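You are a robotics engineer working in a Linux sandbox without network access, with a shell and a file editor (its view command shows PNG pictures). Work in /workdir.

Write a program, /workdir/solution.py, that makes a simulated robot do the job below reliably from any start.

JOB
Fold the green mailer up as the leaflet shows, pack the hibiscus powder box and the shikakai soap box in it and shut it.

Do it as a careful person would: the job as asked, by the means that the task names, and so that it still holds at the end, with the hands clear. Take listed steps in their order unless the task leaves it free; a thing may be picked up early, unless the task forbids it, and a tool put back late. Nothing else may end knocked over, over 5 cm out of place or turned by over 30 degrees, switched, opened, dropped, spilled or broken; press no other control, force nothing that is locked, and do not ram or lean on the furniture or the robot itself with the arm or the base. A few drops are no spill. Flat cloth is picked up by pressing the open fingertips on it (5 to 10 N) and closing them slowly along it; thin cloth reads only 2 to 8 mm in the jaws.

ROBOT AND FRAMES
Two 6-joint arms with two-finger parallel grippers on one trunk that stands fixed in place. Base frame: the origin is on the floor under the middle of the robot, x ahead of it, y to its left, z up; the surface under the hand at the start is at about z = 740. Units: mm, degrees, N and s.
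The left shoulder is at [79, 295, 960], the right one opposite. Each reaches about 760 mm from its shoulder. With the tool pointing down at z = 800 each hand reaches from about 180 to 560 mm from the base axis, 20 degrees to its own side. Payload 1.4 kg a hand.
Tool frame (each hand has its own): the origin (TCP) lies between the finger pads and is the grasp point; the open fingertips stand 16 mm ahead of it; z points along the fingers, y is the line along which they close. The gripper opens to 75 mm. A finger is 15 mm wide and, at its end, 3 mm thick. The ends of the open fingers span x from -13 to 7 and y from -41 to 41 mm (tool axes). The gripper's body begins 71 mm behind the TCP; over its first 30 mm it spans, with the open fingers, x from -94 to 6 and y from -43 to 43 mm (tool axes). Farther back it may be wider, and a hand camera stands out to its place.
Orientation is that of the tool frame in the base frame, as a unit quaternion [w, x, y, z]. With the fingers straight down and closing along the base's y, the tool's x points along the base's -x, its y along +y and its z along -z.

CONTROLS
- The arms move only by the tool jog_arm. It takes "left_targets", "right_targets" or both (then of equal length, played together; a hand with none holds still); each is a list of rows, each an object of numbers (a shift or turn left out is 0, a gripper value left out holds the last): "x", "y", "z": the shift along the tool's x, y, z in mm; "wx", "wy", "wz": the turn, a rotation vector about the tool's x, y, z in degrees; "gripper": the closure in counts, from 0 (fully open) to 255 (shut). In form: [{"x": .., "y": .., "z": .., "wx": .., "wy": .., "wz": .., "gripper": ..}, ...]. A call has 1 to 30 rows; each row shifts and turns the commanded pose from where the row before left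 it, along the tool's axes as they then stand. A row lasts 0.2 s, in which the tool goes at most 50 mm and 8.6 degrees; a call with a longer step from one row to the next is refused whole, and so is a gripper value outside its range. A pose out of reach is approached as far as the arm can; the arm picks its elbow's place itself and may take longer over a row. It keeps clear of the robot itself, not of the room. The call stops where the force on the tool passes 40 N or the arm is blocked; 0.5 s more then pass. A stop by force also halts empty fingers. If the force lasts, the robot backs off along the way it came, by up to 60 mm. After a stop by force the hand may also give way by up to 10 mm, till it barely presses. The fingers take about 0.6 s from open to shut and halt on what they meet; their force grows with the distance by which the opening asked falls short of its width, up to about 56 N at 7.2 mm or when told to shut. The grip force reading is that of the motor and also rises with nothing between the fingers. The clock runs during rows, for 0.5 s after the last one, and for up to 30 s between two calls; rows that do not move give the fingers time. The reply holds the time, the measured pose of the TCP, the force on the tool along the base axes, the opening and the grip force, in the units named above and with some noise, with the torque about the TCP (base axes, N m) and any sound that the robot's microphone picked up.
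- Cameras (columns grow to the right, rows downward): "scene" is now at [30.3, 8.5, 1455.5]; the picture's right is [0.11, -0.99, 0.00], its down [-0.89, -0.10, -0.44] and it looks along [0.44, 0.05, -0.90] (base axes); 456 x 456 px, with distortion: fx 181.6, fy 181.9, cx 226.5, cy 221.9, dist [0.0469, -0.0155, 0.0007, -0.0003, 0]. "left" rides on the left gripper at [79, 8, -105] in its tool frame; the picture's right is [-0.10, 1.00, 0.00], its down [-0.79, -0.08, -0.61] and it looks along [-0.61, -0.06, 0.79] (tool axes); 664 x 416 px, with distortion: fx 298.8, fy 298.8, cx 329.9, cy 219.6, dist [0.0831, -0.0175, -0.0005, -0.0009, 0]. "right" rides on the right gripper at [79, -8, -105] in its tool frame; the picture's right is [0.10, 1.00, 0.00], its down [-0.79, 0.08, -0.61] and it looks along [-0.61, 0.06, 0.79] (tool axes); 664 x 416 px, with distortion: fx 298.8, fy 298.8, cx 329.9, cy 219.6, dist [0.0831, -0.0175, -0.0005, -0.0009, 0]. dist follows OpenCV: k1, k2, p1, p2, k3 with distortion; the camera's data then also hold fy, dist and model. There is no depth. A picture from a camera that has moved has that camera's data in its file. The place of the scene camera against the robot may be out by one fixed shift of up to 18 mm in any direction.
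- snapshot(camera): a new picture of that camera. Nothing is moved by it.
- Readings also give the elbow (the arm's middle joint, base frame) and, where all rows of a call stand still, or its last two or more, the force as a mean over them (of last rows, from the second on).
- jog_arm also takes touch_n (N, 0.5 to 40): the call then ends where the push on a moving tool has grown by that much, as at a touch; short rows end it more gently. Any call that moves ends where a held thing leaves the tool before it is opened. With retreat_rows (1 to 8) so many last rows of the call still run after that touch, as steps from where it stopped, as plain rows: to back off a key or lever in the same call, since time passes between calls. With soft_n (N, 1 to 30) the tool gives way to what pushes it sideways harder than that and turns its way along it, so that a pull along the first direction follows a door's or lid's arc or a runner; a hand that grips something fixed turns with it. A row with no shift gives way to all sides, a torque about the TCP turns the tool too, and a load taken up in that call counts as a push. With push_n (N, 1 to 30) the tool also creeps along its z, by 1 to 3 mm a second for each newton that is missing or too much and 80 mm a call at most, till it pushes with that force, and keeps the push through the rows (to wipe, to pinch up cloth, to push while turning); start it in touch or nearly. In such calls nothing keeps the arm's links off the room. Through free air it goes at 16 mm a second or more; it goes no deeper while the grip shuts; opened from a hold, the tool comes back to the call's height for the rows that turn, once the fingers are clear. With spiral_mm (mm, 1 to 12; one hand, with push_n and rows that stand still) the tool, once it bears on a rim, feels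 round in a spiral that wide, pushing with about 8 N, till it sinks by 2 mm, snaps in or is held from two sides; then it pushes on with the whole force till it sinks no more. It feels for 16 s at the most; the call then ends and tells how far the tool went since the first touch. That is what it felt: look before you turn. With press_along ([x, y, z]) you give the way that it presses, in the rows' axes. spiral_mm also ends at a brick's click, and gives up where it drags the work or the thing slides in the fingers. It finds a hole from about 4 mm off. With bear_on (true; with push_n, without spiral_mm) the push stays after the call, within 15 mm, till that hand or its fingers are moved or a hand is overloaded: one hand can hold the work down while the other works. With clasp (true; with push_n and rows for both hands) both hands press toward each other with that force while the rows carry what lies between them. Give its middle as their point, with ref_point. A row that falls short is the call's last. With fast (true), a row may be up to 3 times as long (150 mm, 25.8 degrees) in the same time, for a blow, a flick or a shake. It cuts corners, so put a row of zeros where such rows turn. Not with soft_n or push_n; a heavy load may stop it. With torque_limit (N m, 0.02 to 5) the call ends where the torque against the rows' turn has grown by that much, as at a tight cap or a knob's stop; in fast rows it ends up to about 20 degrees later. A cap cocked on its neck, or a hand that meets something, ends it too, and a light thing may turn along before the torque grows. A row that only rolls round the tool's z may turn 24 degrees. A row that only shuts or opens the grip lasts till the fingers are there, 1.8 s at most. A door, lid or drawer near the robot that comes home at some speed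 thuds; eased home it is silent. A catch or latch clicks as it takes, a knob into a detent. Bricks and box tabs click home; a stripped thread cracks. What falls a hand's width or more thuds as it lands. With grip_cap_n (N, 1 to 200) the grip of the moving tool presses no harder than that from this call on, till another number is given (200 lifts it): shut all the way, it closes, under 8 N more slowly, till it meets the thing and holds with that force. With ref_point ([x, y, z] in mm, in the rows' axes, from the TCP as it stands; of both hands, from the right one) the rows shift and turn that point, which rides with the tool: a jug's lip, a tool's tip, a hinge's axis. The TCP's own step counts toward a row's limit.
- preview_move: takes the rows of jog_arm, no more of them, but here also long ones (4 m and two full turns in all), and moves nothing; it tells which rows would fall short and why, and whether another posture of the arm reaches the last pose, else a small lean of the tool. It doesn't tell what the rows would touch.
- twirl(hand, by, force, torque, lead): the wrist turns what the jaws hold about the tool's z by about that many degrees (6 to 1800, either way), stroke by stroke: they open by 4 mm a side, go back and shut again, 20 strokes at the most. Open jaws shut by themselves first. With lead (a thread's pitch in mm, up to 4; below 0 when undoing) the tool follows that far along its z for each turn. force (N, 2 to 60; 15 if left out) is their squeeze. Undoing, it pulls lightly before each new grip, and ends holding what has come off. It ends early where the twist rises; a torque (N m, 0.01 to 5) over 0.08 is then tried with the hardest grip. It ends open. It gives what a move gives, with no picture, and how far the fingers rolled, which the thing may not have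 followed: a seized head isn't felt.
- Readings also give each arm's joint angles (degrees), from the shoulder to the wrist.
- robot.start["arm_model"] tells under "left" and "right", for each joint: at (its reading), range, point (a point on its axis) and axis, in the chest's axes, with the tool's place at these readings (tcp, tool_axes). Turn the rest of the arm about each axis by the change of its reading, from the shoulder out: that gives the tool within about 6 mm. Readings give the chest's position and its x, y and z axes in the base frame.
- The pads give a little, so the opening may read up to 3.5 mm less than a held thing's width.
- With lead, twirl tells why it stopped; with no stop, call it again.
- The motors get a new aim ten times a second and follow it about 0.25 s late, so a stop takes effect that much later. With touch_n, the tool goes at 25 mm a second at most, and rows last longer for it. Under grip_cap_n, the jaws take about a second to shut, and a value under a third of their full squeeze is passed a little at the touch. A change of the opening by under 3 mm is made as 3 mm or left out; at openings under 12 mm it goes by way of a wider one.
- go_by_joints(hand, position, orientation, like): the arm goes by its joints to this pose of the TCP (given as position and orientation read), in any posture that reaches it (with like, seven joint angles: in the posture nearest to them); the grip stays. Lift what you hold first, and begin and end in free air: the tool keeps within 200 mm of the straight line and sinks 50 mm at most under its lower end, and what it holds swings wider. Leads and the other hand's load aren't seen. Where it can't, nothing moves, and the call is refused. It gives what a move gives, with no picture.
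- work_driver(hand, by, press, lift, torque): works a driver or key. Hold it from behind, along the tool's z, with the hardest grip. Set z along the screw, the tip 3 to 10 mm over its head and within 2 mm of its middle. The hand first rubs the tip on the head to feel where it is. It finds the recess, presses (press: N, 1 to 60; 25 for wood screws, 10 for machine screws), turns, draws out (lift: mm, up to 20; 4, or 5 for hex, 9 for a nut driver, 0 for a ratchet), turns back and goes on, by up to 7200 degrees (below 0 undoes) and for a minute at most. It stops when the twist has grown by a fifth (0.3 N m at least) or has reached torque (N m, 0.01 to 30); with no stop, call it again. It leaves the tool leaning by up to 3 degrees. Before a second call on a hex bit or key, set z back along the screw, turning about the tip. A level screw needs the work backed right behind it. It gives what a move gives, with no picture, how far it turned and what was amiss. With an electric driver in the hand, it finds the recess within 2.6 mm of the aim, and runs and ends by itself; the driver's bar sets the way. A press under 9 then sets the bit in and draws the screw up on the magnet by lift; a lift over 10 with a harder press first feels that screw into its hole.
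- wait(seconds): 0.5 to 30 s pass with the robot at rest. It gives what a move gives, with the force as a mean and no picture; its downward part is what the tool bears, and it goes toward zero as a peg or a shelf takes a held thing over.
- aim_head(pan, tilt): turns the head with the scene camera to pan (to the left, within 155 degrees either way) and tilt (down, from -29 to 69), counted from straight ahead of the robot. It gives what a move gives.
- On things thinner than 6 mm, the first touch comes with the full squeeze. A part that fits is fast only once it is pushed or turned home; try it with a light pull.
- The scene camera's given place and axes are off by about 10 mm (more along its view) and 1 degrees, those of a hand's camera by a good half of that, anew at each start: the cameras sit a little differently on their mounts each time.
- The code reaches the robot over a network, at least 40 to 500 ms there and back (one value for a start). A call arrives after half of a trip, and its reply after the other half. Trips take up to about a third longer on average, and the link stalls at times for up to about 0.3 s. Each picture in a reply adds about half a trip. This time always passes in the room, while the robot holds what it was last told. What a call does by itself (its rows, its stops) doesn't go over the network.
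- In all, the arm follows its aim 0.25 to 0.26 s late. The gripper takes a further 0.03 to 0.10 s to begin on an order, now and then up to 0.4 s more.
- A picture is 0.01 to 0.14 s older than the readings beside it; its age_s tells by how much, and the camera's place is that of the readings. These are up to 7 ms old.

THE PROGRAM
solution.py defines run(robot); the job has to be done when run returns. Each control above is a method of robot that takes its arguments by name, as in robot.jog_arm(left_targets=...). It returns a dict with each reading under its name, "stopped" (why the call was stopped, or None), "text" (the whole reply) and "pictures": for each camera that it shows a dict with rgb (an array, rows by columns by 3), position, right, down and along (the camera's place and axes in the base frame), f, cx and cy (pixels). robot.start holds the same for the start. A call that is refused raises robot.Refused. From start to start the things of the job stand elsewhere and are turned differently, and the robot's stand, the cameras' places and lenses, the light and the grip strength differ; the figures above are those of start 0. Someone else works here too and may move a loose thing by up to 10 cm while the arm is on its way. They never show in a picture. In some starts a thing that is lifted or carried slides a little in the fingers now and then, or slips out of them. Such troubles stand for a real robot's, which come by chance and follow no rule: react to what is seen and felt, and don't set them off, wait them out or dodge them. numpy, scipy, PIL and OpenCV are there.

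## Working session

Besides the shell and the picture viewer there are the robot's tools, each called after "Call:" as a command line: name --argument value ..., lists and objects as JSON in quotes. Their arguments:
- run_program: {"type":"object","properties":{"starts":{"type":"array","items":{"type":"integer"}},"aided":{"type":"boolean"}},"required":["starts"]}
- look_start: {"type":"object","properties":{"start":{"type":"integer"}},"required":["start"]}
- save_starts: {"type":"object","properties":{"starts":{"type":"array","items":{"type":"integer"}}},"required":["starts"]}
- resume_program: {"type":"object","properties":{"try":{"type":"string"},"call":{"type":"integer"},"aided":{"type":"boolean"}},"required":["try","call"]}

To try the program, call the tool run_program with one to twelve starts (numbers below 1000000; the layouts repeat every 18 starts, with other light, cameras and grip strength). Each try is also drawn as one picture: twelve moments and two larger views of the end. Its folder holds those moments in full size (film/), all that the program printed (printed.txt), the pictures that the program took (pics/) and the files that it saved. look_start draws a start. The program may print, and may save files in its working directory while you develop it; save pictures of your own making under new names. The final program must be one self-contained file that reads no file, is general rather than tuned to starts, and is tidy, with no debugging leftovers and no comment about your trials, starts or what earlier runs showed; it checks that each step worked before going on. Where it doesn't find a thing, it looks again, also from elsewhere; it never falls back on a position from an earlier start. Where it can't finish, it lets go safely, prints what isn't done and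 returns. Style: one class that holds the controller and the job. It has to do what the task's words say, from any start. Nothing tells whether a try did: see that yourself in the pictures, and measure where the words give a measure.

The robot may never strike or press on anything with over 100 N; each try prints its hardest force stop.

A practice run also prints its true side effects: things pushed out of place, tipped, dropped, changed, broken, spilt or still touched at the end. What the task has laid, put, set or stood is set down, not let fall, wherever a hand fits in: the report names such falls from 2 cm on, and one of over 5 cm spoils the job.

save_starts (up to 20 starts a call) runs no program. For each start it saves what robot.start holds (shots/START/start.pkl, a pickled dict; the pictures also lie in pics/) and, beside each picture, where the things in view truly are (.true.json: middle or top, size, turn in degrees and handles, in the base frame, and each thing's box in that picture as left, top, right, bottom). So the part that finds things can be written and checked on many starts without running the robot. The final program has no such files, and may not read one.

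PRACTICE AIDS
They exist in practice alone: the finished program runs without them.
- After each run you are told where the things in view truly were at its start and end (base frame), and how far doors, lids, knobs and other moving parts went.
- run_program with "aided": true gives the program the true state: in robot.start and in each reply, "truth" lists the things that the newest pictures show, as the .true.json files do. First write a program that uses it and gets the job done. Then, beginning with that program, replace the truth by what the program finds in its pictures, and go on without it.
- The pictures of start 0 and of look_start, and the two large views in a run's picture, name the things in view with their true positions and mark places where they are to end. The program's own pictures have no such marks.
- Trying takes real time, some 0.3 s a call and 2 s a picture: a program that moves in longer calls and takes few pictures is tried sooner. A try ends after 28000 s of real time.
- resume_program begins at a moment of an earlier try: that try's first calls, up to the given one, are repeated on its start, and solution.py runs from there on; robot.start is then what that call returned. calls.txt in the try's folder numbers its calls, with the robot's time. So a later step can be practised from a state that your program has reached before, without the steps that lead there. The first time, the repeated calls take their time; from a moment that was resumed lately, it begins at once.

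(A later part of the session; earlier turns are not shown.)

```bash
cd /workdir; cat src/e_placing.py
```

```text
    # ------------------------------------------------------------------- where to work from

    def rehearse(self, variant, angles=None):
        """The moments that an action would pass, thinned out, and the folds that it would leave."""
        state = dict(vars(self))
        self.goal, self.jaws, self.holding, self.clicked = dict(self.goal), dict(self.jaws), set(), set()
        self.flip, self.worker, self.angles, self.script = *variant[:2], angles or self.angles, []
        variant.action()
        moments, angles = self.script, self.angles
        vars(self).update(state)
        script, last = [], {}
        for moment in moments:
            before = last.get(moment.hand)
            if (before is None or before.tcp is None or moment.tcp is None or norm(moment.tcp - before.tcp) > 15
                    or abs(moment.tool - before.tool).max() > 0.1 or norm(moment.force - before.force) > 5):
                script.append(moment)
                last[moment.hand] = moment
        return script, angles

    def card_leeway(self, angles, poses):
        """How far the mailer stays from what stands about and from tipping off the table."""
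        points = placed(card_samples(angles), poses)
        gap = np.min([on_map(self.room.things, points), cuboid_gap(points, TRUNK[:1]),
                      norm(points[..., :2]) - PEDESTAL], (0, -1))
        weight = placed(face_points(angles).mean(0)[None], poses)[..., 0, :]
        return np.minimum(gap + 5, on_map(self.room.support, weight) - 50) / 2

    def leeway(self, script, poses, rigid=ARM_BALLS):
        """What a script has to spare with the mailer at each pose; rigid balls must miss the card."""
        moves = [moment for moment in script if moment.tcp is not None]
        (yaw, centre), alive = on_table(poses), np.arange(len(poses))
        for moment in moves[::5] + moves[2::5]:
            alive = alive[inverse(moment.hand, centre[alive] + yaw[alive] @ moment.tcp,
                                  yaw[alive] @ moment.tool)[1] > HOPELESS]
        spare, arms = np.full(len(poses), HOPELESS), {}
        spare[alive] = AMPLE
        for moment in script:
            if moment.tcp is None:
                arms.pop(moment.hand, None)
                continue
            q, margin, command = self.postures(moment, poses[alive])
            turn, origin = yaw[alive], centre[alive]
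            chain = forward(moment.hand, q)._replace(tcp=origin + turn @ moment.tcp, tool=turn @ moment.tool)
            balls = arms[moment.hand] = arm_balls(chain, moment.opening)
            own, card = (balls[:, :rigid] - origin[:, None]) @ turn, panel_cuboids(panel_frames(moment.angles))
            gaps = [self.room_gap(balls, RADII) - 5, (cuboid_gap(balls, TRUNK) - RADII).min(1) - 3,
                    (np.minimum(cuboid_gap(own, card), own[..., 2]) - RADII[:rigid]).min(1) + 4]
            if len(arms) == 2:
                gaps += [arm_gap(arms[hand], arms[OTHER[hand]]) - 8 for hand in SIDE]
            else:
                gaps.append((cuboid_gap(balls, RESTING_HAND[OTHER[moment.hand]]) - RADII).min(1) - 12)
            if moment.place[2] < 13 or moment.force[2] < -8:
                gaps.append(on_map(self.room.support, origin + turn @ moment.place) - 10)
            least = np.min([spare[alive], margin, joint_margin(command) + 5, *np.array(gaps) / 2], 0)
            spare[alive], keep = np.maximum(least, HOPELESS), least > HOPELESS
            alive, arms = alive[keep], {hand: balls[keep] for hand, balls in arms.items()}
        return spare

    def discomfort(self, script, poses):
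        """The cost of doing a script with the mailer at each pose."""
        spare = self.leeway(script, poses.reshape(-1, 3)).reshape(poses.shape[:-1])
        alive = spare > HOPELESS
        for moment in [moment for moment in script if moment.tcp is not None][::12]:
            spare[alive] = np.minimum(spare[alive], self.card_leeway(moment.angles, poses[alive]))
        return np.where(spare > HOPELESS, 40 * (AMPLE - spare) + 60 * np.maximum(3 - spare, 0), 1e4)

    def tolls(self, staying):
        """The cost of taking the mailer one step through each of POSES; staying names boxes that are not to move."""
        toll = 4 + 15 * np.maximum(6 - self.card_leeway(self.angles, POSES), 0) + 30 * nearness(POSES, self.snags)
        card, (yaw, centre) = depth_inside(discs(card_samples(self.angles), 20)), on_table(POSES)
        for name in set(self.boxes) - self.packed:
            corners = (box_corners(name, self.boxes[name]) - centre[..., None, :]) @ yaw
            toll += (120 if name in staying else 6) * (on_map(card, corners).max(-1) > -5)
        toll[[0, -1]] = toll[:, [0, -1]] = 1e3
        return toll

    def course(self, cost, toll):
        """The cost still to come from each of POSES, and the cheapest chain of poses from here.

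        As the mailer is not placed exactly, it ends where the poses round about are cheap too.
        """
        steps = np.mgrid[-1:2, -1:2, -1:2].transpose(1, 2, 3, 0)
        about = uniform_filter(np.minimum(cost, 1000), 3, mode='wrap')
        to_come = cost = cost + 0.3 * (about - about.min())
        for _ in range(70):
            to_come = np.minimum(cost, grey_erosion(to_come, structure=-3 * norm(steps), mode='wrap') + toll)
        cell = np.int32(np.round((self.pose - POSES[0, 0, 0]) / POSE_STEP))
        cells = [np.r_[np.clip(cell[:2], 1, np.array(cost.shape[:2]) - 2), cell[2]]]
        while len(cells) < 80:
            here, around = tuple(cells[-1] % cost.shape), cells[-1] + steps.reshape(-1, 3)
            if to_come[here] >= cost[here]:
                break
            cells.append(around[np.argmin(to_come[tuple((around % cost.shape).T)] + 3 * norm(steps).ravel())])
        return to_come, np.array([self.pose, *POSES[0, 0, 0] + np.array(cells)[1:] * POSE_STEP])

    def zone(self, script, pose, path=()):
        """Map of the distance into where the card or the hands' low parts pass at a box's height."""
        points = [placed(card_samples(self.angles), step) for step in path]
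        moves = [moment for moment in script if moment.tcp is not None]
        points += [placed(card_samples(moment.angles), pose) for moment in moves[::12]]
        radii = [np.full(len(part), 14) for part in points]
        for moment in moves:
            points.append(self.balls(moment.hand, self.postures(moment, pose)[0], moment.opening))
            radii.append(RADII + 8)
        points, radii = np.concatenate(points), np.concatenate(radii)
        low = points[:, 2] - radii < TABLE + 28
        return depth_inside(cv2.morphologyEx(np.uint8(discs(points[low], radii[low])), cv2.MORPH_CLOSE, np.ones((9, 9))) > 0)

    def crowding(self, script, poses, discomfort):
        """The cost of boxes lying where a script needs room, with the mailer at each pose."""
        sample = poses.reshape(-1, 3)[np.argmin(discomfort)]
        zone, cost = self.zone(script, sample), 0
        for name in set(self.boxes) - self.packed:
            turn = sample[2] - poses[..., 2]
            seen = turned(spin(Z, turn), self.boxes[name] - poses * [1, 1, 0]) + sample * [1, 1, 0] + turn[..., None] * Z
            cost += (500 if name in self.stuck else 50) * np.clip(intrusion(zone, name, seen) / 25 + 0.4, 0, 1)
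        return cost

    def foresee(self, stages):
        """Notes where the stages will probably need room, so that boxes are put out of their way."""
        angles, pose, poses = self.angles, self.pose, POSES[::2, ::2, ::2].reshape(-1, 3)
        for stage in stages:
            scripts, ends = zip(*(self.rehearse(variant, angles) for variant in stage.variants))
            cost = np.array([self.discomfort(script, poses) for script in scripts]) + 0.3 * pose_gap(poses, pose)
            variant, best = np.unravel_index(np.argmin(cost), cost.shape)
            angles, pose = ends[variant], poses[best]
            self.later_zones[stage.title] = self.zone(scripts[variant], pose)

    def prepare(self, stage):
        """Moves the mailer, and boxes that are in the way, till a stage can be done; says how."""
        self.spot_boxes(self.view('scene'))
        for name in sorted(set(BOXES) - self.packed - set(self.boxes)):
            self.locate_box(name)
        scripts = [self.rehearse(variant)[0] for variant in stage.variants]
        fields, movable, self.stuck = None, self.angles['lid'] < 45, set()

        def discomforts(poses):
            return [self.discomfort(script, poses) + 120 * nearness(poses, self.failed_at) for script in scripts]

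        def costs(poses, discomforts):
            return [discomfort + self.crowding(script, poses, discomfort)
                    + (self.blocking(variant.box, [variant.worker], poses) if variant.box else 0)
                    for script, variant, discomfort in zip(scripts, stage.variants, discomforts)]

        for attempt in range(20):
            here = np.ravel(costs(self.pose[None], discomforts(self.pose[None])))
            slack, path = 160 + 15 * attempt, [self.pose]
            if movable and min(here) > slack:
                fields, toll = fields or discomforts(POSES), self.tolls(self.stuck)
                there = costs(POSES, fields)
                to_come, path = self.course(np.min(there, 0), toll)
            if len(path) == 1 or min(here) < at_poses(to_come, path[:1])[0] + slack:
                self.require(min(here) < 1e4, 'there is no room to work')
                if not self.clear_boxes(self.zone(scripts[np.argmin(here)], self.pose)):
                    return stage.variants[np.argmin(here)]
                continue
            best = np.argmin([at_poses(field, path[-1:])[0] for field in there])
            if self.clear_boxes(self.zone(scripts[best], path[-1], path)):
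                continue
            if self.angles['front'] > 60 and self.carry(path):
                self.look()
            else:
                movable = self.drag(to_come, toll)
        raise Setback('the mailer could not be brought into place')

    # ------------------------------------------------------------------------ moving the mailer

    def front_grip(self, x, tool, height, angle=89, force=0, opening=None):
        """Fingers on either face of the standing front wall."""
        return Way(on_card('front', {'front': angle}, x, -56.5 - height + CARD / 2), spin(X, 90 - angle) @ tool,
                   -force * Z, opening=opening)

    def take_front(self, hand, x, tool):
        grip = partial(self.front_grip, x, tool, angle=self.angles['front'])
        self.approach(hand, grip(110, opening=32), grip(76))
        self.move(hand, grip(36), step=10)
        self.pinch(hand, self.front_grip(x, tool, 36)._replace(folds={'front': 89}))

    def let_go(self, hand):
        way = self.goal[hand]._replace(force=0 * Z, folds={})
        self.move(hand, way, way, way._replace(opening=30), way, way, way._replace(place=way.place + 78 * Z), step=20)

    def carry(self, path):
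        """Slides the mailer along as much of a path as one grip on its front wall allows."""
        self.flip, options = 1, []
        for hand in SIDE:
            for toward, lean, x in product((0, 180), (0, 20, 38, -20), (28, -28)):
                tool = leaning(lean, toward)
                reach, hold = ([self.moment(hand, self.front_grip(x, tool, height))] for height in (110, 36))
                spare = np.minimum.accumulate(np.minimum(self.leeway(reach, path, BULKY_BALLS),
                                                         self.leeway(hold, path, BULKY_BALLS)))
                steps = np.sum(spare > 2)
                merit = (steps > 1) * (steps + 0.2 * spare[steps - 1] - 0.01 * abs(lean) + self.whim())
                options.append((merit, steps, hand, x, tool))
        _, steps, hand, x, tool = max(options, key=lambda option: option[0])
        if steps < 2:
            return False
        self.rest(OTHER[hand])
        self.take_front(hand, x, tool)
        way, rows = self.front_grip(x, tool, 38), []
        for self.pose in np.r_[path[:1], (path[:steps - 2] + path[1:steps - 1] + path[2:steps]) / 3, [path[steps - 1]]]:
            rows += self.rows_to(hand, rows[-1] if rows else self.aim[hand], way, 14, 3.5)
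        self.play(hand, rows)
        self.check_card(hand)
        self.let_go(hand)
        return True

    def plan_drag(self, to_come, toll):
        """The fingertip's pulls on the flat card, best first, each judged with the best one after it."""
        pulls = np.concatenate([length * np.stack(cos_sin(np.arange(0, 360, 22.5)), 1)
                                for length in (20, 45, 80, 130, 200)])
        folded = norm(np.array([on_card(list(PANELS)[panel_at(grab)], self.angles, *grab) for grab in GRABS])
                      - np.c_[GRABS, 0 * GRABS[:, 0]]) > 8
        grabs, pulls = np.repeat(GRABS[~folded], len(pulls), 0), np.tile(pulls, (np.sum(~folded), 1))

        def pulled(poses):
            ends, start = dragged(poses, grabs, pulls)
            tips = np.array([start, start + pulls])
            reach = np.min([norm(tips - base[:2]).max(0) for base in ARM_BASE.values()], 0)
            able = (reach < 540) & np.all((tips[..., 0] > 250) & (on_map(self.room.support, tips) > 25), 0)
            fare = (at_poses(toll, ends) + at_poses(toll, (poses + ends) / 2)) * norm(pulls) / 80
            return ends, np.where(able, 12 + fare, np.inf)

        ends, fare = pulled(self.pose[None])
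        able = np.nonzero(np.isfinite(fare))[0]
        further, second_fare = pulled(ends[able, None])
        stopping, going_on = at_poses(to_come, ends[able]), (at_poses(to_come, further) + second_fare).min(1)
        order = able[np.argsort(fare[able] + np.minimum(stopping, going_on) + 0.3 * stopping)]
        return zip(grabs[order], pulls[order], ends[order])

    def finger_pull(self, start, pull, height, swerves=(0,)):
        """A hand and its lean for drawing a fingertip from start (base frame), and the ways of it."""
        self.flip, options = 1, []
        for hand, lean, swerve, roll in product(SIDE, (0, 18, 36, 55), swerves, (0, 70, -70)):
            tool = leaning(lean, heading(start + pull / 2 - ARM_BASE[hand][:2]) + swerve) @ spin(Z, roll)
            ways = [Way(*self.from_base(np.r_[at, TABLE + height + up], tool), opening=0)
                    for at, up in ((start, 55), (start, 0), (start + pull, 0), (start + pull, 55))]
            spare = self.leeway([self.moment(hand, way) for way in ways], self.pose[None], BULKY_BALLS)[0]
            merit = spare - 0.06 * lean - 0.01 * (abs(roll) + abs(swerve))
            if merit > 1 - min(len(self.failed_at), 3):
                options.append((merit + self.whim(), hand, ways))
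        return max(options, key=lambda option: option[0])[1:] if options else None

    def pull(self, hand, ways, force):
        hover, start, end, _ = ways
        self.approach(hand, hover, start._replace(place=start.place + 9 * Z))
        self.move(hand, start._replace(place=start.place - 6 * Z), start._replace(force=-force * Z), step=10)
        self.move(hand, end._replace(force=force * (0.55 * unit(end.place - start.place) - Z)), step=14)
        self.lift_off(hand, 55)
        self.rest(*SIDE)

    def drag(self, to_come, toll):
        """Draws the flat mailer some way with a fingertip, and says whether that can be done."""
        for grab, pull, end in islice(self.plan_drag(to_come, toll), 40):
            plan = self.finger_pull(placed(np.r_[grab, 0][None], self.pose)[0, :2], pull, CARD / 2)
            if plan:
                if not self.clear_boxes(self.zone([], end, np.linspace(self.pose, end, 8))):
                    self.pull(*plan, 6)
                    start, self.pose = self.pose, (self.pose + 3 * end) / 4
                    self.glance()
                    if pose_gap(self.pose, start) < 0.2 * pose_gap(end, start):
                        self.snags.append((start + end) / 2)
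                return True
        return False

    # ------------------------------------------------------------------------- moving the boxes

    def box_way(self, pose, lean, height, opening=None):
        """Fingers across a box at a pose of the base frame."""
        return Way(*self.from_base(np.r_[pose[:2], TABLE + height], leaning(lean, pose[2])), point=PAD_CENTRE,
                   opening=opening)

    def box_postures(self, hand, poses, lean):
        """Joint readings, and their margins, on a box at each pose and above it."""
        tools = leaning(lean, poses[:, 2])
        return [readings_for(hand, self.errors[hand], on_table(poses)[1] + height * Z - tools @ PAD_CENTRE, tools)
                for height in (11, 75)]

    def box_leeway(self, hand, name, poses, lean, without=()):
        """What the hand has to spare on a box at each pose; with without=None, only within its reach."""
        spare = np.full(len(poses), AMPLE)
        for q, margin in self.box_postures(hand, poses, lean):
            spare = np.minimum(spare, margin)
            if without is not None:
                spare = np.minimum(spare, self.clearance(hand, q, FULL_OPENING, (name, 'table', *without)) / 2 + 3)
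        return spare

    def box_grips(self, name, hands, leans, without=()):
        """The ways to take a box, best first: hand, lean and the box's pose as that grip has it."""
        poses = self.boxes[name] + [[0, 0, 0], [0, 0, 180]]
        grips = [(spare - 0.05 * abs(lean) + self.whim(), hand, lean, pose) for hand, lean in product(hands, leans)
                 for spare, pose in zip(self.box_leeway(hand, name, poses, lean, without), poses)
                 if spare > 2.5 - min(len(self.failed_at), 3)]
        return [grip[1:] for grip in sorted(grips, key=lambda grip: -grip[0])]

    def blocking(self, name, packers, poses):
        """The cost of the mailer's standing, at each pose, between the arms and a box.

        A box that no packer can take as it lies costs more, as it has to be moved first.
        """
        direct = self.box_grips(name, packers, [PACKING_LEAN], ['mailer'])
        place = self.boxes[name][:2]
        grips = direct or self.box_grips(name, SIDE, BOX_LEANS, ['mailer'])[:2] or [
            (hand, PACKING_LEAN, np.r_[place, heading(place - ARM_BASE[hand][:2])]) for hand in SIDE]
        (yaw, centre), card, gaps = on_table(poses), panel_cuboids(panel_frames(self.angles)), []
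        for hand, lean, pose in grips:
            q = np.concatenate([q for q, _ in self.box_postures(hand, pose[None], lean)])
            balls = self.balls(hand, q, FULL_OPENING)[:, :BULKY_BALLS:2].reshape(-1, 3)
            gap = cuboid_gap((balls - centre[..., None, :]) @ yaw, card) - np.tile(RADII[:BULKY_BALLS:2], 2)
            gaps.append(gap.min(-1))
        return 12 * np.maximum(45 - np.max(gaps, 0), 0) + (0 if direct else 200)

    def slide_aside(self, cost):
        """Takes the mailer to where a cost is lower, round the boxes, and says whether it did."""
        if self.angles['front'] < 60 or not self.carry(self.course(cost, self.tolls(BOXES))[1]):
            return False
        self.look()
        return True

    def has_box(self, hand, name):
        return abs(self.reading[hand + '_opening'] - BOXES[name][1] + 1) < 6

    def pick(self, hand, name, pose, lean):
        """Takes a box after a last look at it; gives the pose that it had."""
        self.fly(hand, self.box_way(pose, lean, 80, FULL_OPENING))
        found = find_box(self.view(hand), name, self.on_the_table)
        if found and found[1] < 2.5:
            change = found[0] - pose
            change[2] = wrap(2 * change[2]) / 2
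            self.boxes[name], pose = found[0], pose + change
            self.require(norm(change) < 20, f'the {name} was moved')
        else:
            self.spot_boxes(self.view('scene'))
            self.require(norm(self.boxes[name][:2] - pose[:2]) < 15, f'the {name} was moved')
        at = partial(self.box_way, pose, lean)
        self.move(hand, at(36))
        self.settle(hand)
        self.move(hand, at(11), step=10)
        self.settle(hand, 5, 2)
        self.require(self.reached(hand)[2] < 18, f'the fingers came down on the {name}')
        self.grip(hand, 0, rows=7, cap=18)
        self.require(self.has_box(hand, name), f'the {name} is not in the jaws')
        tool = leaning(lean, pose[2])
        self.load[hand] = (box_corners(name, pose) - on_table(pose)[1] - 11 * Z) @ tool + PAD_CENTRE
        del self.boxes[name]
        self.move(hand, at(60), step=15)
        return pose

    def set_down(self, hand, name, at, *slide):
        """Lowers a box from 35 mm and lets go; at gives the way for a height, slide what comes between."""
        self.move(hand, at(35), step=12)
        self.settle(hand, 1.5, 2)
        self.require(self.has_box(hand, name), f'the {name} slipped out')
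        self.move(hand, at(8), *slide, step=6)
        self.move(hand, self.goal[hand]._replace(force=0 * Z, opening=BOXES[name][1] + 7),
                  *[self.goal[hand]._replace(force=0 * Z)] * 2, at(14), at(65), step=15)
        self.load[hand] = None

    def put(self, hand, name, pose, lean):
        at = partial(self.box_way, pose, lean)
        self.fly(hand, at(60))
        self.set_down(hand, name, at)
        self.boxes[name] = pose

    def transfer(self, name, grip, deliver):
        """Picks a box and delivers it; if that fails with the box in hand, it is put back."""
        self.flip, (hand, lean, pose) = 1, grip
        pose = self.pick(hand, name, pose, lean)
        try:
            deliver()
        except Setback:
            if self.load[hand] is not None and self.has_box(hand, name):
                self.put(hand, name, pose, lean)
            raise
        self.rest(hand)

    def parking_places(self, name, zone):
        """Poses for a box outside a zone, and the cost of each."""
        spots = MAP_POINTS[::4, ::4].reshape(-1, 3)
        card = depth_inside(discs(self.card_points(), 14))
        free = (on_map(self.room.support, spots) > 55) & (on_map(self.room.things, spots) > 65) & (
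            on_map(card, spots) < -65)
        for other in set(self.boxes) - self.packed - {name}:
            free &= norm(spots[:, :2] - self.boxes[other][:2]) > 115
        poses = np.array([(x, y, yaw) for x, y, _ in spots[free] for yaw in range(-180, 180, 20)])
        cost = 20 * np.maximum(intrusion(zone, name, poses) + 20, 0) + 0.05 * norm(poses[:, :2] - self.boxes[name][:2])
        for later in self.later_zones.values():
            cost += np.clip(intrusion(later, name, poses) + 45, 0, 40)
        return poses, cost

    def packing_cost(self, name, poses, packers, without):
        """How hard it would be to take a box for packing from each pose."""
        spare = np.max([self.box_leeway(hand, name, poses + [0, 0, turn], PACKING_LEAN, without)
                        for hand in packers or SIDE for turn in (0, 180)], 0)
        return (40 if packers else 6) * np.clip(10 - spare, 0, 14)

    def park(self, name, zone, packers=()):
        """Puts a box out of a zone, where it can be taken for packing (by one of the packers).

        It counts as stuck if no place is much farther out of the zone.
        """
        self.locate_box(name)
        self.rest(*SIDE)
        poses, cost = self.parking_places(name, zone)
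        rough_cost, options = cost + self.packing_cost(name, poses, packers, None), []
        for hand, lean, pose in self.box_grips(name, SIDE, BOX_LEANS)[:5]:
            order = np.argsort(rough_cost + 10 * (AMPLE - self.box_leeway(hand, name, poses, lean, None)))
            best = np.r_[order[:100], order[100:800:7]]
            spare = self.box_leeway(hand, name, poses[best], lean)
            total = cost[best] + 15 * (AMPLE - spare) + self.packing_cost(name, poses[best], packers,
                                                                          () if packers else ('mailer',))
            total[spare < 7 - len(self.failed_at)] = np.inf
            options.append((total.min() + 10 * len(options), (hand, lean, pose), poses[best[np.argmin(total)]]))
        total, grip, target = min(options, key=lambda option: option[0], default=(np.inf, None, None))
        if np.isfinite(total):
            if packers or intrusion(zone, name, target) < intrusion(zone, name, self.boxes[name]) - 12:
                return self.transfer(name, grip, partial(self.put, grip[0], name, target, grip[1]))
        elif packers or not options:
            blocked = self.blocking(name, (), self.pose) > 300
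            if blocked and self.slide_aside(self.blocking(name, (), POSES)) or self.draw_box(name):
                return
        self.require(not packers, f'the {name} cannot be reached')
        self.stuck.add(name)

    def draw_box(self, name):
        """Draws a box that cannot be gripped to where it can, with a fingertip on its top; says whether it did."""
        start = self.boxes[name]
        pulls = np.concatenate([length * np.stack([*cos_sin(np.arange(0, 360, 15)), np.zeros(24)], 1)
                                for length in (30, 60, 90, 130)])
        ends, passed = start + pulls, start + pulls * np.array([0.5, 1])[:, None, None]
        others = [box_corners(other, pose) for other, pose in self.boxes.items() if other not in {name, *self.packed}]
        in_the_way = np.maximum(depth_inside(discs(np.concatenate([self.card_points(), *others]), 22)), -self.room.things)
        room = np.minimum(on_map(self.room.support, ends) - 45, -intrusion(in_the_way, name, passed).max(0))
        spare = np.max([self.box_leeway(hand, name, ends + [0, 0, turn], lean)
                        for hand, lean, turn in product(SIDE, BOX_LEANS, (0, 180))], 0)
        merit = np.minimum(spare, 10) + np.minimum(room, 0) - 0.02 * norm(pulls)
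        for end in ends[np.argsort(-merit)[:12]]:
            plan = self.finger_pull(start[:2], (end - start)[:2], BOXES[name][2] - 1, (0, 30, -30))
            if plan:
                self.pull(*plan, 5)
                self.boxes[name] = end
                return True
        return False

    def clear_boxes(self, zone):
        """Parks a box that lies in a zone, or notes that it is stuck; says whether there was one."""
        for name in sorted(set(self.boxes) - self.packed - self.stuck):
            if intrusion(zone, name, self.boxes[name]) > -4:
                self.park(name, zone)
                return True
        return False
```

```bash
cd /workdir; cat src/f_folding.py; cat src/g_run.py
```

```text
    # -------------------------------------------------------------------------------- folding

    def pry(self, name, hinge, out, length, tool, tilts, dwell):
        """Lifts a flat panel a little, so that a finger fits under it.

        One fingertip holds the card down just past the hinge, the other catches the panel's edge, and
        the hand tips over the first, till the panel stands at the last of the tilts.
        """
        hand, axis, outer = self.worker, np.cross(out, Z), np.sign(tool[:, 1] @ out)
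        hinge, wide = np.r_[hinge, CARD], length + 9

        def on(place, width, tilt=-2.5, force=0 * Z, share=0.33, **more):
            """The inner fingertip at a place; the outer one bears a share of the force."""
            return Way(place, spin(axis, tilt) @ tool, force, low_corner(tool, -outer * width / 2),
                       torque=np.cross(share * width * out, force), **more)

        self.approach(hand, on(hinge + 50 * Z, wide, opening=wide))
        for shift in (0, -5, 5):
            place = hinge + shift * out
            self.move(hand, on(place + 9 * Z, wide, opening=wide), cap=200)
            self.settle(hand)
            self.move(hand, on(place - 4 * Z, wide), on(place, wide, force=-19 * Z), step=6)
            self.move(hand, *[on(place, length - 3, force=-19 * Z - out, opening=length - 5)] * 5, cap=22)
            self.grip(hand, length - 14, rows=4, cap=10)
            width = self.opening(hand, length - 3)
            if length - 12 < width < length + 1:
                break
            self.move(hand, on(place, width), on(place + 16 * Z, width), step=8)
        else:
            raise Setback('the edge of the card could not be caught')
        pivot = hinge + out * (length + 1.5 - width)
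        for tilt in np.array(tilts) - np.clip(self.fold(name), 0, 10):
            self.move(hand, on(pivot, width, tilt - 2.5, -17 * Z, 0, opening=length - 20, folds={name: tilt}), turn=2)
            if self.reading[hand + '_gripper_force'] < 2.5 and self.script is None:
                break
        else:
            self.dwell(dwell)
        self.grip(hand, FULL_OPENING, rows=2)
        tipped = spin(axis, tilt - 2.5)
        self.move(hand, on(pivot + tipped @ (8 * Z + 3 * out), width, tilt - 2.5, folds={name: 10}),
                  on(pivot + tipped @ (25 * Z + 8 * out) + 20 * Z, width, tilt - 2.5))
        self.look(hand)

    def take_edge(self, name, hinge, out, length, tool, rise):
        """Pinches a panel that has risen by some degrees, with a tool that would stand upright at 90.

        A low one is first scooped up to 25 degrees. Gives its angle and the pinch's distance from the hinge.
        """
        hand, axis, hinge = self.worker, np.cross(out, Z), np.r_[hinge, CARD / 2]
        angle, depth = max(rise, 25), min(23, (length * cos_sin(rise)[1] - CARD) / cos_sin(25)[1])
        raised, tool = spin(axis, angle), spin(axis, angle - 90) @ tool
        point = low_corner(tool, -15 * np.sign(tool[:, 1] @ raised[:, 2]))
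        if rise < 20:
            edge = hinge + out * length * cos_sin(rise)[0]
            self.approach(hand, Way(edge + 8 * out + 50 * Z, tool, point=point, opening=30),
                          Way(edge + 8 * out + 6 * Z, tool, point=point))
            self.move(hand, Way(edge + 8 * out, tool, -1.5 * Z, point),
                      Way(edge - out * (depth + 2), tool, -Z - out, point), step=6)
        else:
            clear = hinge + spin(axis, rise) @ (out * (length + 12) - 11 * Z)
            self.approach(hand, Way(clear + 25 * (out + Z), tool, point=point, opening=30), Way(clear, tool, point=point))
        inside = hinge + raised @ out * (length - depth)
        self.move(hand, Way(inside - raised @ Z * CARD / 2, tool, point=point, folds={name: angle}), step=6)
        self.pinch(hand, Way(inside, tool, point=point * [1, 0, 1]))
        return angle, length - depth

    def raise_front(self):
        """Folds the front wall well past upright, so that it springs back to stand."""
        hand, hinge, tool = self.worker, np.array([22, -56.5, CARD / 2]), leaning(30)
        if self.fold('front') < 6:
            self.look(hand)
            self.pry('front', hinge[:2], -Y, 63, DOWN, (15, 27), 30)
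            self.require(self.fold('front') > 6, 'the front wall did not lift')
        start, radius = self.take_edge('front', hinge[:2], -Y, 63, tool, self.fold('front'))

        def turned_to(angle, effort=0.0, opening=None, radius=radius + 3):
            place = hinge - spin(-X, angle) @ Y * radius
            force = -np.interp(angle, [100, 110], [6, 8]) * effort * Z
            return Way(place, spin(-X, angle - 90) @ tool, force, opening=opening, folds={'front': angle},
                       torque=np.cross(hinge - place, force) - 260 * effort * X)

        for angles in np.array_split(np.linspace(start + 7, 147, 13), 3):
            self.move(hand, *[turned_to(angle, 1) for angle in angles], turn=4)
        self.check_card(hand)
        self.dwell(30)
        self.move(hand, *[turned_to(86 + 61 * share, share) for share in (0.75, 0.5, 0.25, 0)])
        self.move(hand, turned_to(86, opening=30), turned_to(86), turned_to(86), turned_to(86, radius=115))

    def lift_wing(self):
        self.look(self.worker)
        self.pry('wingR', (82, 186), X, 54, leaning(30, 90), (15, 25, 31), 5)

    def raise_back(self, second_hold):
        """Swings the lid, and with it the back wall, up by a wing while the helper holds the blank down."""
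        hand, helper, out = self.worker, self.helper, np.array(cos_sin(-25))
        at, flat = np.array([136, 178]) - 16 * out, self.fold('back') < 30

        def scooping(depth, angle, off, opening=None):
            return astride('wingR', {'wingR': angle}, at + (16 - depth) * out, -25, 27 - angle, off, opening=opening)

        def swung(back, wing, azimuth, force=0, opening=None, away=0):
            way = astride('wingR', {'back': back, 'wingR': wing}, at + away * np.array(cos_sin(azimuth)), azimuth,
                          force=-force * Z, point=TIP / 2, opening=opening)
            return way._replace(tool=astride('wingR', {'back': min(back, 78 + 0.4 * back), 'wingR': wing}, at, azimuth).tool)

        if flat:
            self.hold_down((-20, 20), spin(X, 20) @ leaning(10))
            self.look(hand)
            rise = max(self.fold('wingR'), 6)
            near = scooping(-10, rise, 6, 22)
            self.approach(hand, near._replace(place=near.place + 50 * Z), near)
            self.move(hand, scooping(9, rise, 7), step=6)
            self.move(hand, scooping(11, 27, 9), scooping(24, 27, 8), step=8)
            self.pinch(hand, scooping(24, 27, 0), cap=10)
            self.move(hand, swung(15, 27, -22), swung(30, 25, -10), swung(45, 22, 3), swung(60, 18, 15),
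                      swung(75, 12, 25), swung(90, 5, 28, 1), swung(92, 5, 28, 5), step=14, turn=6)
            self.check_card(hand)
            self.lift_off(helper, 30)
            self.hold_down((-200, 20), second_hold)
        else:
            self.hold_down((-200, 20), second_hold)
            folds = self.fold('back'), self.fold('wingR'), 28
            self.approach(hand, swung(*folds, opening=40, away=70), swung(*folds, away=45))
            self.move(hand, swung(*folds), step=10)
            self.pinch(hand, swung(*folds), cap=10)
        self.move(hand, swung(105, 0, 28, 4), swung(120, -5, 26, 4), swung(135, -10, 24, 4), swung(145, -10, 22, 4),
                  swung(158, -10, 22, 5), step=10, turn=6)
        self.check_card(hand)
        self.dwell(90)
        self.move(hand, swung(145, -10, 22, 3), swung(120, -5, 26, 2), swung(100, 0, 28), swung(86, 0, 28), step=14)
        self.move(hand, *[swung(84, 0, 28, opening=40)] * 2, swung(84, 0, 28, away=60), cap=200)
        self.lift_off(helper, 70)

    def swings(self, flip):
        """The variants of raising the back wall by the wing of one side."""
        holds = leaning(35), spin(X, 10) @ DOWN @ spin(Z, -90), spin(X, 40) @ DOWN @ spin(Z, -90)
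        return [sided(partial(self.raise_back, hold), flip) for hold in holds]

    def swing_cost(self, flip):
        scripts = (self.rehearse(variant, {**self.angles, 'front': 87})[0] for variant in self.swings(flip))
        return min(self.discomfort(script, POSES).min() for script in scripts)

    def hold_down(self, at, tool):
        place = np.r_[at, CARD]
        self.approach(self.helper, Way(place + 65 * Z, tool, opening=0), Way(place + 11 * Z, tool))
        self.move(self.helper, Way(place - 8 * Z, tool), Way(place, tool, -14 * Z), step=8)
        self.holding.add(self.helper)

    def hold_front(self, force):
        """The helper pins the mailer to the table by its front wall, leaning out of the worker's way."""
        self.take_front(self.helper, -42, leaning(42))
        height = self.reached(self.helper)[2]
        self.move(self.helper, *[self.front_grip(-42, leaning(42), height, force=f) for f in (force / 2, force)], step=5)
        self.look(self.worker)

    def push_ear(self, wall):
        """Pushes an ear far in from behind with the shut fingers, so that it springs back square."""
        hand, name, back = self.worker, wall + ' earR', wall == 'back'

        def behind(angle, off=7, push=0.0, down=0.0, up=0, wall_angle=None):
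            late = np.clip((angle - 50) / 65, 0, 1)
            folds = {wall: wall_angle or (86 - 6 * late if back else 89), name: angle}
            if back:
                at, tool = (131.9, 85 - 1.5 * late), along_side(33 + 30 * late, 23 + 21 * late)
            else:
                at, tool = (126.9, -96.5), along_side(33, 18 - 8 * late)
            return Way(on_card(name, folds, *at, -off) + up * np.array([0.5, 0, 1.2]), tool,
                       push * panel_frames(folds)[name][0][:, 2] - back * down * Z, opening=0, folds={name: angle})

        first = behind(min(self.fold(name), 0), 22, wall_angle=self.fold(wall))._replace(folds={})
        self.approach(hand, first._replace(place=first.place + [22, 0, 54]), first)
        self.move(hand, behind(0), behind(15, push=1.5), behind(30, push=1.5), step=8)
        self.move(hand, *[behind(angle, push=1.5, down=angle / 120) for angle in (45, 60, 75, 90)], step=8, turn=4)
        self.move(hand, *[behind(angle, 5, 1.5, 1) for angle in (105, 120, 135, 150)], step=6, turn=4)
        self.dwell(20)
        self.move(hand, behind(130, push=1, down=1), behind(110, push=0.6, down=1), behind(90, push=0.3), behind(78),
                  behind(75, 16), behind(75, 16, up=50), step=12)
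        self.expect({name: 88, 'back': min(self.fold('back'), 72)})

    def fold_ears(self):
        self.hold_front(15)
        for wall in ('back', 'front'):
            if self.fold(wall + ' earR') < EAR_IN:
                self.push_ear(wall)
        self.let_go(self.helper)

    def nudge_back(self):
        """Pushes the lid forward by a wing and lets it come back slowly.

        The back wall then stays upright; if it leans, its ear stands too high for the side to roll over it.
        """
        def behind(angle, off=10, x=122, up=0):
            return Way(on_card('back', {'back': angle}, x, 175, -off) + up * Z, along_side(30, 35), opening=0)

        hand, start = self.worker, self.fold('back')
        self.fly(hand, behind(start, 32, 168, 20))
        self.move(hand, behind(start, 32))
        self.move(hand, behind(start), behind(87), behind(96), step=6)
        self.move(hand, behind(88), behind(81), behind(75), step=4)
        self.move(hand, behind(75, 22), behind(75, 22, 168, 20))
        self.expect({'back': 84})

    def crease_side(self):
        """Takes a side by its free edge and folds its outer wall, which then stays half way up."""
        hand, rise = self.worker, self.fold('outerR') + self.fold('topR') + self.fold('innerR')
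        _, radius = self.take_edge('innerR', (163.1, -5), X, 62.2, along_side(90, 30), max(rise, 7))

        def bent(angles, force=0.0, opening=None, radius=radius):
            tool, folds = along_side(sum(angles), 30), side_angles(*angles)
            return Way(on_card('innerR', folds, 163.1 + radius, -5), tool, force * spin(-Y, sum(angles)) @ Z,
                       low_corner(tool), opening, folds=folds)

        most, rest = np.array([82, 4, 18]), np.array([40, 0, 5])
        self.move(hand, *[bent((outer, 5, 20), 1.5) for outer in (12, 30, 50, 70)], bent(most, 1.5), turn=4, step=12)
        self.check_card(hand)
        self.dwell(5)
        self.move(hand, *[bent(rest + (most - rest) * share, share) for share in (0.75, 0.5, 0.25, 0)], step=15)
        self.move(hand, bent(rest, opening=30), bent(rest), bent(rest), bent(rest, radius=78), step=10)

    def roll_side(self):
        """Pushes a side up and rolls it over the ears with one finger, till the jaws straddle the wall.

        A side that is already bent far over is pushed up by its outer wall instead.
        """
        hand, start = self.worker, (self.fold('outerR'), self.fold('topR'), self.fold('innerR'))

        def pushing(angles, tilt, opening, force=(0, 0), radius=40, off=0, panel='innerR'):
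            tool, folds, finger = along_side(tilt, 28), side_angles(*angles), -1 if panel == 'innerR' else 1
            point = low_corner(tool, finger * np.sign(tool[0, 1]) * (opening / 2 + 1))
            return Way(on_card(panel, folds, PANELS[panel].hinge[0] + radius, 3, -CARD / 2 - off), tool,
                       np.array([force[0], 0, force[1]]), point, opening, folds=folds)

        def raising(outer, tilt, force=0, off=0):
            return pushing((outer, *start[1:]), tilt, 55, (-force, 0), 48, off, 'outerR')

        def tucking(top, inner):
            reach = 95.5 - on_card('innerR', side_angles(90, top, inner), 207.1, 0, -CARD / 2)[0]
            return pushing((90, top, inner), 90, reach, (0, -3), 44)

        if start[1] + start[2] < 60:
            near = pushing(start, 28, 20, off=22)
            ways = [pushing(start, 28, 20), pushing(((start[0] + 90) / 2, 5, 18), 45, 40, (-1, 0)),
                    pushing((90, 10, 22), 60, 60, (-2, -1)), pushing((90, 35, 35), 75, 75, (-2, -3)),
                    pushing((90, 55, 45), 88, 75, (-1, -4))]
        else:
            near = raising(start[0], 33, off=18)
            ways = [raising(start[0], 33), raising((start[0] + 90) / 2, 42, 2), raising(90, 52, 4), raising(90, 80, 3)]
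        self.approach(hand, near._replace(place=near.place + [25, 0, 40]), near)
        self.move(hand, *ways, step=9, turn=5)
        self.move(hand, *[tucking(*angles) for angles in ((65, 55), (72, 65), (78, 75)) for _ in range(3)], step=5)

    def on_wall(self, opening, height=26, force=0):
        tool = along_side(90, 28)
        return Way(np.array([90.6, 3, height]), tool, -force * Z, low_corner(tool), opening,
                   folds=side_angles(90, 82, 98))

    def seat_side(self):
        """Squeezes the double wall shut and strokes it down till both tabs have clicked.

        The grip is light, for the outer finger has to slide before the inner wall can sink.
        """
        hand, on_wall = self.worker, self.on_wall
        for stroke, squeeze in enumerate((13, 13, 16, 10, 13)):
            if stroke:
                self.move(hand, *[self.goal[hand]._replace(opening=20)] * 2, on_wall(20, 48), *[on_wall(12, 48)] * 2,
                          on_wall(12), step=8, cap=200)
            for _ in range(3):
                self.move(hand, *[on_wall(0)] * 8, cap=200)
                if self.opening(hand, 8.7) < 12:
                    break
                self.move(hand, *[on_wall(self.opening(hand, 8.7) + 5, height) for height in (26, 26, 34)], step=4)
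            self.require(6 < self.opening(hand, 8.7) < 12, 'the side wall is not in the jaws')
            self.move(hand, *[on_wall(0)] * 6, cap=squeeze)
            start = self.reached(hand)[2]
            for force in (12, 18, 22, 25, 28, 31):
                self.move(hand, *[on_wall(None, start, force)] * 2, step=3)
                if self.reached(hand)[2] < 21 or (self.clicks >= 2 and force >= 22):
                    break
            self.move(hand, *[on_wall(None, self.reached(hand)[2] + 4)] * 2, step=6)
            if stroke and self.clicks >= 2:
                break
        self.move(hand, *[self.goal[hand]._replace(opening=26)] * 3, on_wall(26, 110), cap=200)

    def fold_side(self):
        def rise():
            return self.fold('outerR') + self.fold('topR') + self.fold('innerR')

        self.hold_front(18)
        if self.fold('outerR') > STANDING:
            self.clicks = 2
            self.approach(self.worker, self.on_wall(26, 110), self.on_wall(26, 80))
            self.move(self.worker, self.on_wall(26), step=12)
        else:
            if self.fold('outerR') < 20:
                for _ in range(2):
                    if rise() < 4:
                        self.pry('innerR', (163.1, 0), X, 62.2, leaning(26, 90), (15, 25, 33), 3)
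                self.require(4 < rise() < 60, 'the side did not lift')
                self.crease_side()
            for _ in range(2):
                if not self.locked('L' if self.flip > 0 else 'R'):
                    self.nudge_back()
                self.look(self.worker)
                if self.fold('back') > 82:
                    break
            self.require(self.fold('outerR') > 20, 'the side did not stay up')
            self.clicks = 0
            self.roll_side()
        self.seat_side()
        if self.clicks >= 2:
            self.clicked.add('R' if self.flip > 0 else 'L')
        self.expect({'back': 89, 'back earR': 90, 'front earR': 90})
        self.let_go(self.helper)

    def locked(self, side):
        """A side that is not held by its tabs springs half way down again."""
        return side in self.clicked and self.angles['outer' + side] > STANDING

    def is_packed(self, name):
        return name in self.packed

    def pack(self, name, slot):
        """Brings a box in under the standing lid and slides it to the back, out of the tuck flap's way."""
        hand = self.worker

        def at(height, y=3):
            return Way(np.array([slot, y, CARD + height]), leaning(PACKING_LEAN, 90), point=PAD_CENTRE)

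        def deliver():
            self.approach(hand, at(130, y=-70), at(105, y=-15), at(90, y=-4))
            self.set_down(hand, name, at, at(10, y=11)._replace(force=Y))
            self.move(hand, at(90, y=-4), at(130, y=-70), step=15)

        if self.script is not None:
            return deliver()
        for _ in range(3):
            self.locate_box(name)
            self.rest(self.helper)
            grips = self.box_grips(name, [hand], [PACKING_LEAN])
            if grips:
                self.transfer(name, grips[0], deliver)
                return self.spot_boxes(self.view('scene'))
            self.park(name, NOWHERE, [hand])
        raise Setback(f'the {name} cannot be gripped')

    def crease_flap(self, name, at, azimuth, most, effort):
        """Pinches a flap of the standing lid and bends it, so that it stays about half way in.

        effort gives the force and the torque for a place of the fingers.
        """
        hand, start, rest = self.worker, self.fold(name), 0.56 * most
        lid = {'back': self.fold('back'), 'lid': self.fold('lid')}

        def bent(angle, share=0.0, away=0, opening=None):
            way = astride(name, {**lid, name: angle}, at + away * np.array(cos_sin(azimuth)), azimuth, opening=opening)
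            force, torque = effort(way.place)
            return way._replace(force=share * force, torque=share * torque)

        self.approach(hand, bent(start, away=62, opening=36), bent(start, away=33))
        self.move(hand, bent(start), step=10)
        self.pinch(hand, bent(start))
        self.move(hand, bent(start + 15, 0.8), *[bent(angle, 1) for angle in np.linspace(start + 25, most, 8)], turn=4)
        self.check_card(hand)
        self.dwell(4)
        self.move(hand, bent((most + rest) / 2, 0.5), bent(rest), bent(rest, opening=36), bent(rest), bent(rest),
                  bent(rest, away=48), turn=5)
        self.look(hand)
        self.require(self.fold(name) > 25, 'a flap did not stay bent')

    def squeeze_flap(self, name, hinge, inward, edge, lean, torque, lever, give=0):
        """Folds a half bent flap over with one finger while the other stands behind the lid.

        The finger works at a lever from the hinge; give is how far the lid leans along meanwhile.
        Stops at 138 degrees and gives the function that makes the ways for further angles.
        """
        hand, start = self.worker, self.fold(name)
        first = min(start, 85)
        rotation, origin = panel_frames(self.mirrored(self.angles))['lid']
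        cos_lean, sin_lean = cos_sin(lean)
        tool = rotation @ pointing(inward * cos_lean - edge * sin_lean,
                                   (edge * cos_lean + inward * sin_lean) * (1 if name == 'tuck' else -1))

        def squeezed(angle, effort=0.0, gap=1, radius=lever, away=0, opening=None):
            c, s = cos_sin(angle)
            height = radius * s - CARD / 2 * c + give * np.interp(angle, [first, 90, 102, 138], [0, 1, 0.9, 0])
            depth = -radius * c - CARD / 2 * s - 6 * sin_lean - away
            opening = opening or height + CARD / 2 + gap
            return Way(rotation @ (hinge + inward * depth + Z * (height - opening / 2)) + origin, tool,
                       rotation @ (inward * s + Z * max(c, 0)) * effort * torque / radius, opening=opening,
                       folds={name: angle})

        self.approach(hand, squeezed(first, gap=10, away=45), squeezed(first, gap=10, away=16))
        self.move(hand, *[squeezed(angle, np.interp(angle, [start, start + 35], [0.1, 0.9]), 10)
                          for angle in np.linspace(first, 90, 5)], step=5)
        self.move(hand, squeezed(102, 1, 8), squeezed(114, 1, 5), squeezed(126, 1), step=4, cap=20)
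        self.move(hand, *[squeezed(138, 1)] * 3, step=4)
        return squeezed

    def fold_wing(self):
        hand = self.worker
        self.hold_front(15)
        if self.fold('wingR') < 35:
            self.crease_flap('wingR', np.array([114, 182]), 35, 102, lambda place: (0 * Z, -190 * Z))
        squeezed = self.squeeze_flap('wingR', np.array([82, 183, 0]), -X, Y, 25, 200, 39)
        self.move(hand, *[squeezed(150, 1, radius=42)] * 2, *[squeezed(153, 1, radius=40)] * 4, step=4)
        self.dwell(25)
        self.move(hand, *[way for way in (squeezed(150, 0.8, radius=42), squeezed(135, 0.6), squeezed(125, 0.4, 4),
                                          squeezed(116, 0.3, opening=50)) for _ in range(2)], step=6, cap=200)
        self.move(hand, *[squeezed(116, 0.3, opening=opening) for opening in (56, 62, 68)])
        self.move(hand, squeezed(100, opening=68), squeezed(80, opening=68), step=2)
        self.move(hand, squeezed(80, away=45, opening=68))
        self.expect({'wingR': 92})
        self.let_go(self.helper)

    def on_lid(self, angle, off=1.5, force=0):
        return Way(LID_HINGE + spin(X, angle) @ [-45, off, 75], spin(Y, -35) @ spin(X, 10) @ DOWN, -force * Z,
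                   opening=0, folds={'lid': angle})

    def lower_lid(self):
        """Lowers the lid with the tuck flap squeezed under it, and lets the flap spring against the front wall.

        The flap is not folded flat, for it is its spring that keeps the lid down. The helper lets go
        before the squeeze, as the flap would come down on its gripper, and is left on the lid.
        """
        hand, helper, push = self.worker, self.helper, 1.2 * Y - 3 * Z
        if self.fold('tuck') < 30:
            self.hold_front(15)
            self.crease_flap('tuck', np.array([57, 264.7]), 45, 76,
                             lambda place: (push, 215 * X + np.cross(([0, 57, 174] - place) * (Y + Z), push)))
            self.let_go(helper)
            self.rest(helper)
            self.look(hand)
        upright, give = self.fold('lid') < 16, np.interp(self.fold('tuck'), [50, 80], [12, 0])
        held = self.squeeze_flap('tuck', np.array([20, 229.3, 0]), -Y, X, 40, 215 * upright, 44, give)(138)
        self.require((held.place - self.reached(hand)) @ held.tool[:, 2] < 15, 'the tuck flap did not fold')
        start = self.fold('lid')

        def lowered(angle, effort=0.0, opening=None, away=0, up=0, tuck=130):
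            tool = spin(X, angle - start) @ held.tool
            place = LID_HINGE + spin(X, angle - start) @ (held.place - LID_HINGE + up * Y) - away * tool[:, 2]
            force = spin(X, angle) @ [0, -np.interp(angle, [0, 25], [1, 2.8]), -np.interp(angle, [0, 45], [5, 1.5])]
            return Way(place, tool, effort * force, opening=opening, folds={'lid': angle, 'tuck': tuck})

        self.loose_grip = True
        self.move(hand, lowered(start, 0.7 * upright), step=4)
        self.holding.add(hand)
        for angle in np.linspace(start, TUCKED, 11)[1:]:
            self.move(hand, lowered(angle, min(1, (angle - start) / (0.7 * abs(start) + 1))), turn=3)
        self.approach(helper, self.on_lid(TUCKED, 60), self.on_lid(TUCKED, 14))
        self.move(helper, self.on_lid(TUCKED, 0, 3), step=4)
        self.move(hand, *[lowered(TUCKED, 0, held.opening + 8, 0, 4)] * 2, lowered(TUCKED, 0, None, 25, 4, 110),
                  lowered(TUCKED, 0, None, 50, 4, 103), lowered(TUCKED, 0, None, 55, 35, 103), step=6)
        self.loose_grip = False

    def shut(self):
        """Gets the tuck flap in behind the front wall, then presses the lid home.

        The finger presses and rises where it has come to lie, since a pull along the lid would free the flap.
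        """
        def in_place(rise, force=0):
            return on_lid(91, 0, force)._replace(place=self.reached(helper) + rise * Z)

        helper, on_lid, start = self.helper, self.on_lid, self.fold('lid')
        if start < TUCKED:
            self.lower_lid()
        else:
            self.approach(helper, on_lid(start, 60), on_lid(start, 14))
        self.move(helper, *[on_lid(angle, 0, force) for angle, force in ((75, 4), (83, 5)) if angle > start],
                  on_lid(90, 0, 6), step=4)
        self.move(helper, *[in_place(-3, 12)] * 2, step=4)
        self.dwell(30)
        self.move(helper, in_place(0, 3), in_place(4), in_place(14), step=2)
        self.move(helper, in_place(60))
        self.expect({'lid': 91, 'tuck': 89})

    # ------------------------------------------------------------------------------- the job

    def stages(self, swing_flip):
        def folded(least, *names):
            return lambda: all(self.angles[name] >= least for name in names)

        def ears(side):
            return 'back ear' + side, 'front ear' + side

        sides, walls = (('right', 'R', 1), ('left', 'L', -1)), ('front', 'back', 'lid')
        wing = 'wingR' if swing_flip > 0 else 'wingL'
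        return [
            Stage('the front wall is not up', folded(74, 'front'), ('front', 'front earR', 'front earL'),
                  [Variant(flip, hand, self.raise_front) for flip, hand in product((1, -1), SIDE)]),
            Stage('the lid is not lifted', folded(6, wing), (wing,),
                  [Variant(swing_flip, hand, self.lift_wing) for hand in SIDE]),
            Stage('the back wall is not up', folded(74, 'back'), (*walls, *ears('R'), *ears('L'), 'wingR', 'wingL'),
                  self.swings(swing_flip)),
            *[Stage(f'the {word} ears are not in', folded(EAR_IN, *ears(side)), (*walls, *ears('R'), *ears('L')),
                    [sided(self.fold_ears, flip)]) for word, side, flip in sides],
            *[Stage(f'the {word} side is not locked', partial(self.locked, side),
                    (*walls, *ears(side), 'outer' + side, 'top' + side, 'inner' + side),
                    [sided(self.fold_side, flip)]) for word, side, flip in sides],
            *[Stage(f'the {name} is not packed', partial(self.is_packed, name), ('lid',),
                    [Variant(1, hand, partial(self.pack, name, slot), name) for hand in SIDE])
              for name, slot in zip(BOXES, (30, -32))],
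            *[Stage(f'the {word} wing is not in', folded(83, 'wing' + side), ('lid', 'wing' + side),
                    [sided(self.fold_wing, flip)]) for word, side, flip in sides],
            Stage('the lid is not shut', folded(86, 'lid'), ('lid', 'tuck'),
                  [sided(self.shut, flip) for flip in (1, -1)])]

    def attempt(self, stage):
        """Tries a stage till a look shows it done."""
        trouble, self.moving, self.failed_at = 'it did not hold', stage.folds, []
        for attempt in range(ATTEMPTS + 1):
            try:
                if attempt:
                    self.look()
                if stage.done():
                    return
                if attempt:
                    self.failed_at.append(self.pose)
                if attempt < ATTEMPTS:
                    self.flip, self.worker, action, _ = self.prepare(stage)
                    self.rest(self.helper)
                    action()
            except Setback as setback:
                trouble = str(setback)
                self.recover()
        raise Setback(trouble)

    def begin(self):
        """Gets to know the place, and gives the stages as they suit it."""
        self.survey()
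        self.calibrate()
        stages = self.stages(min((1, -1), key=self.swing_cost))
        self.foresee(stages)
        return stages

    def do(self):
        left = self.stages(1)
        try:
            left = self.begin()
            while left:
                self.later_zones.pop(left[0].title, None)
                self.attempt(left[0])
                left.pop(0)
        except Setback as setback:
            print(f'Not finished ({setback}):', '; '.join(stage.title for stage in left))
        self.recover()


def run(robot):
    MailerJob(robot).do()
```

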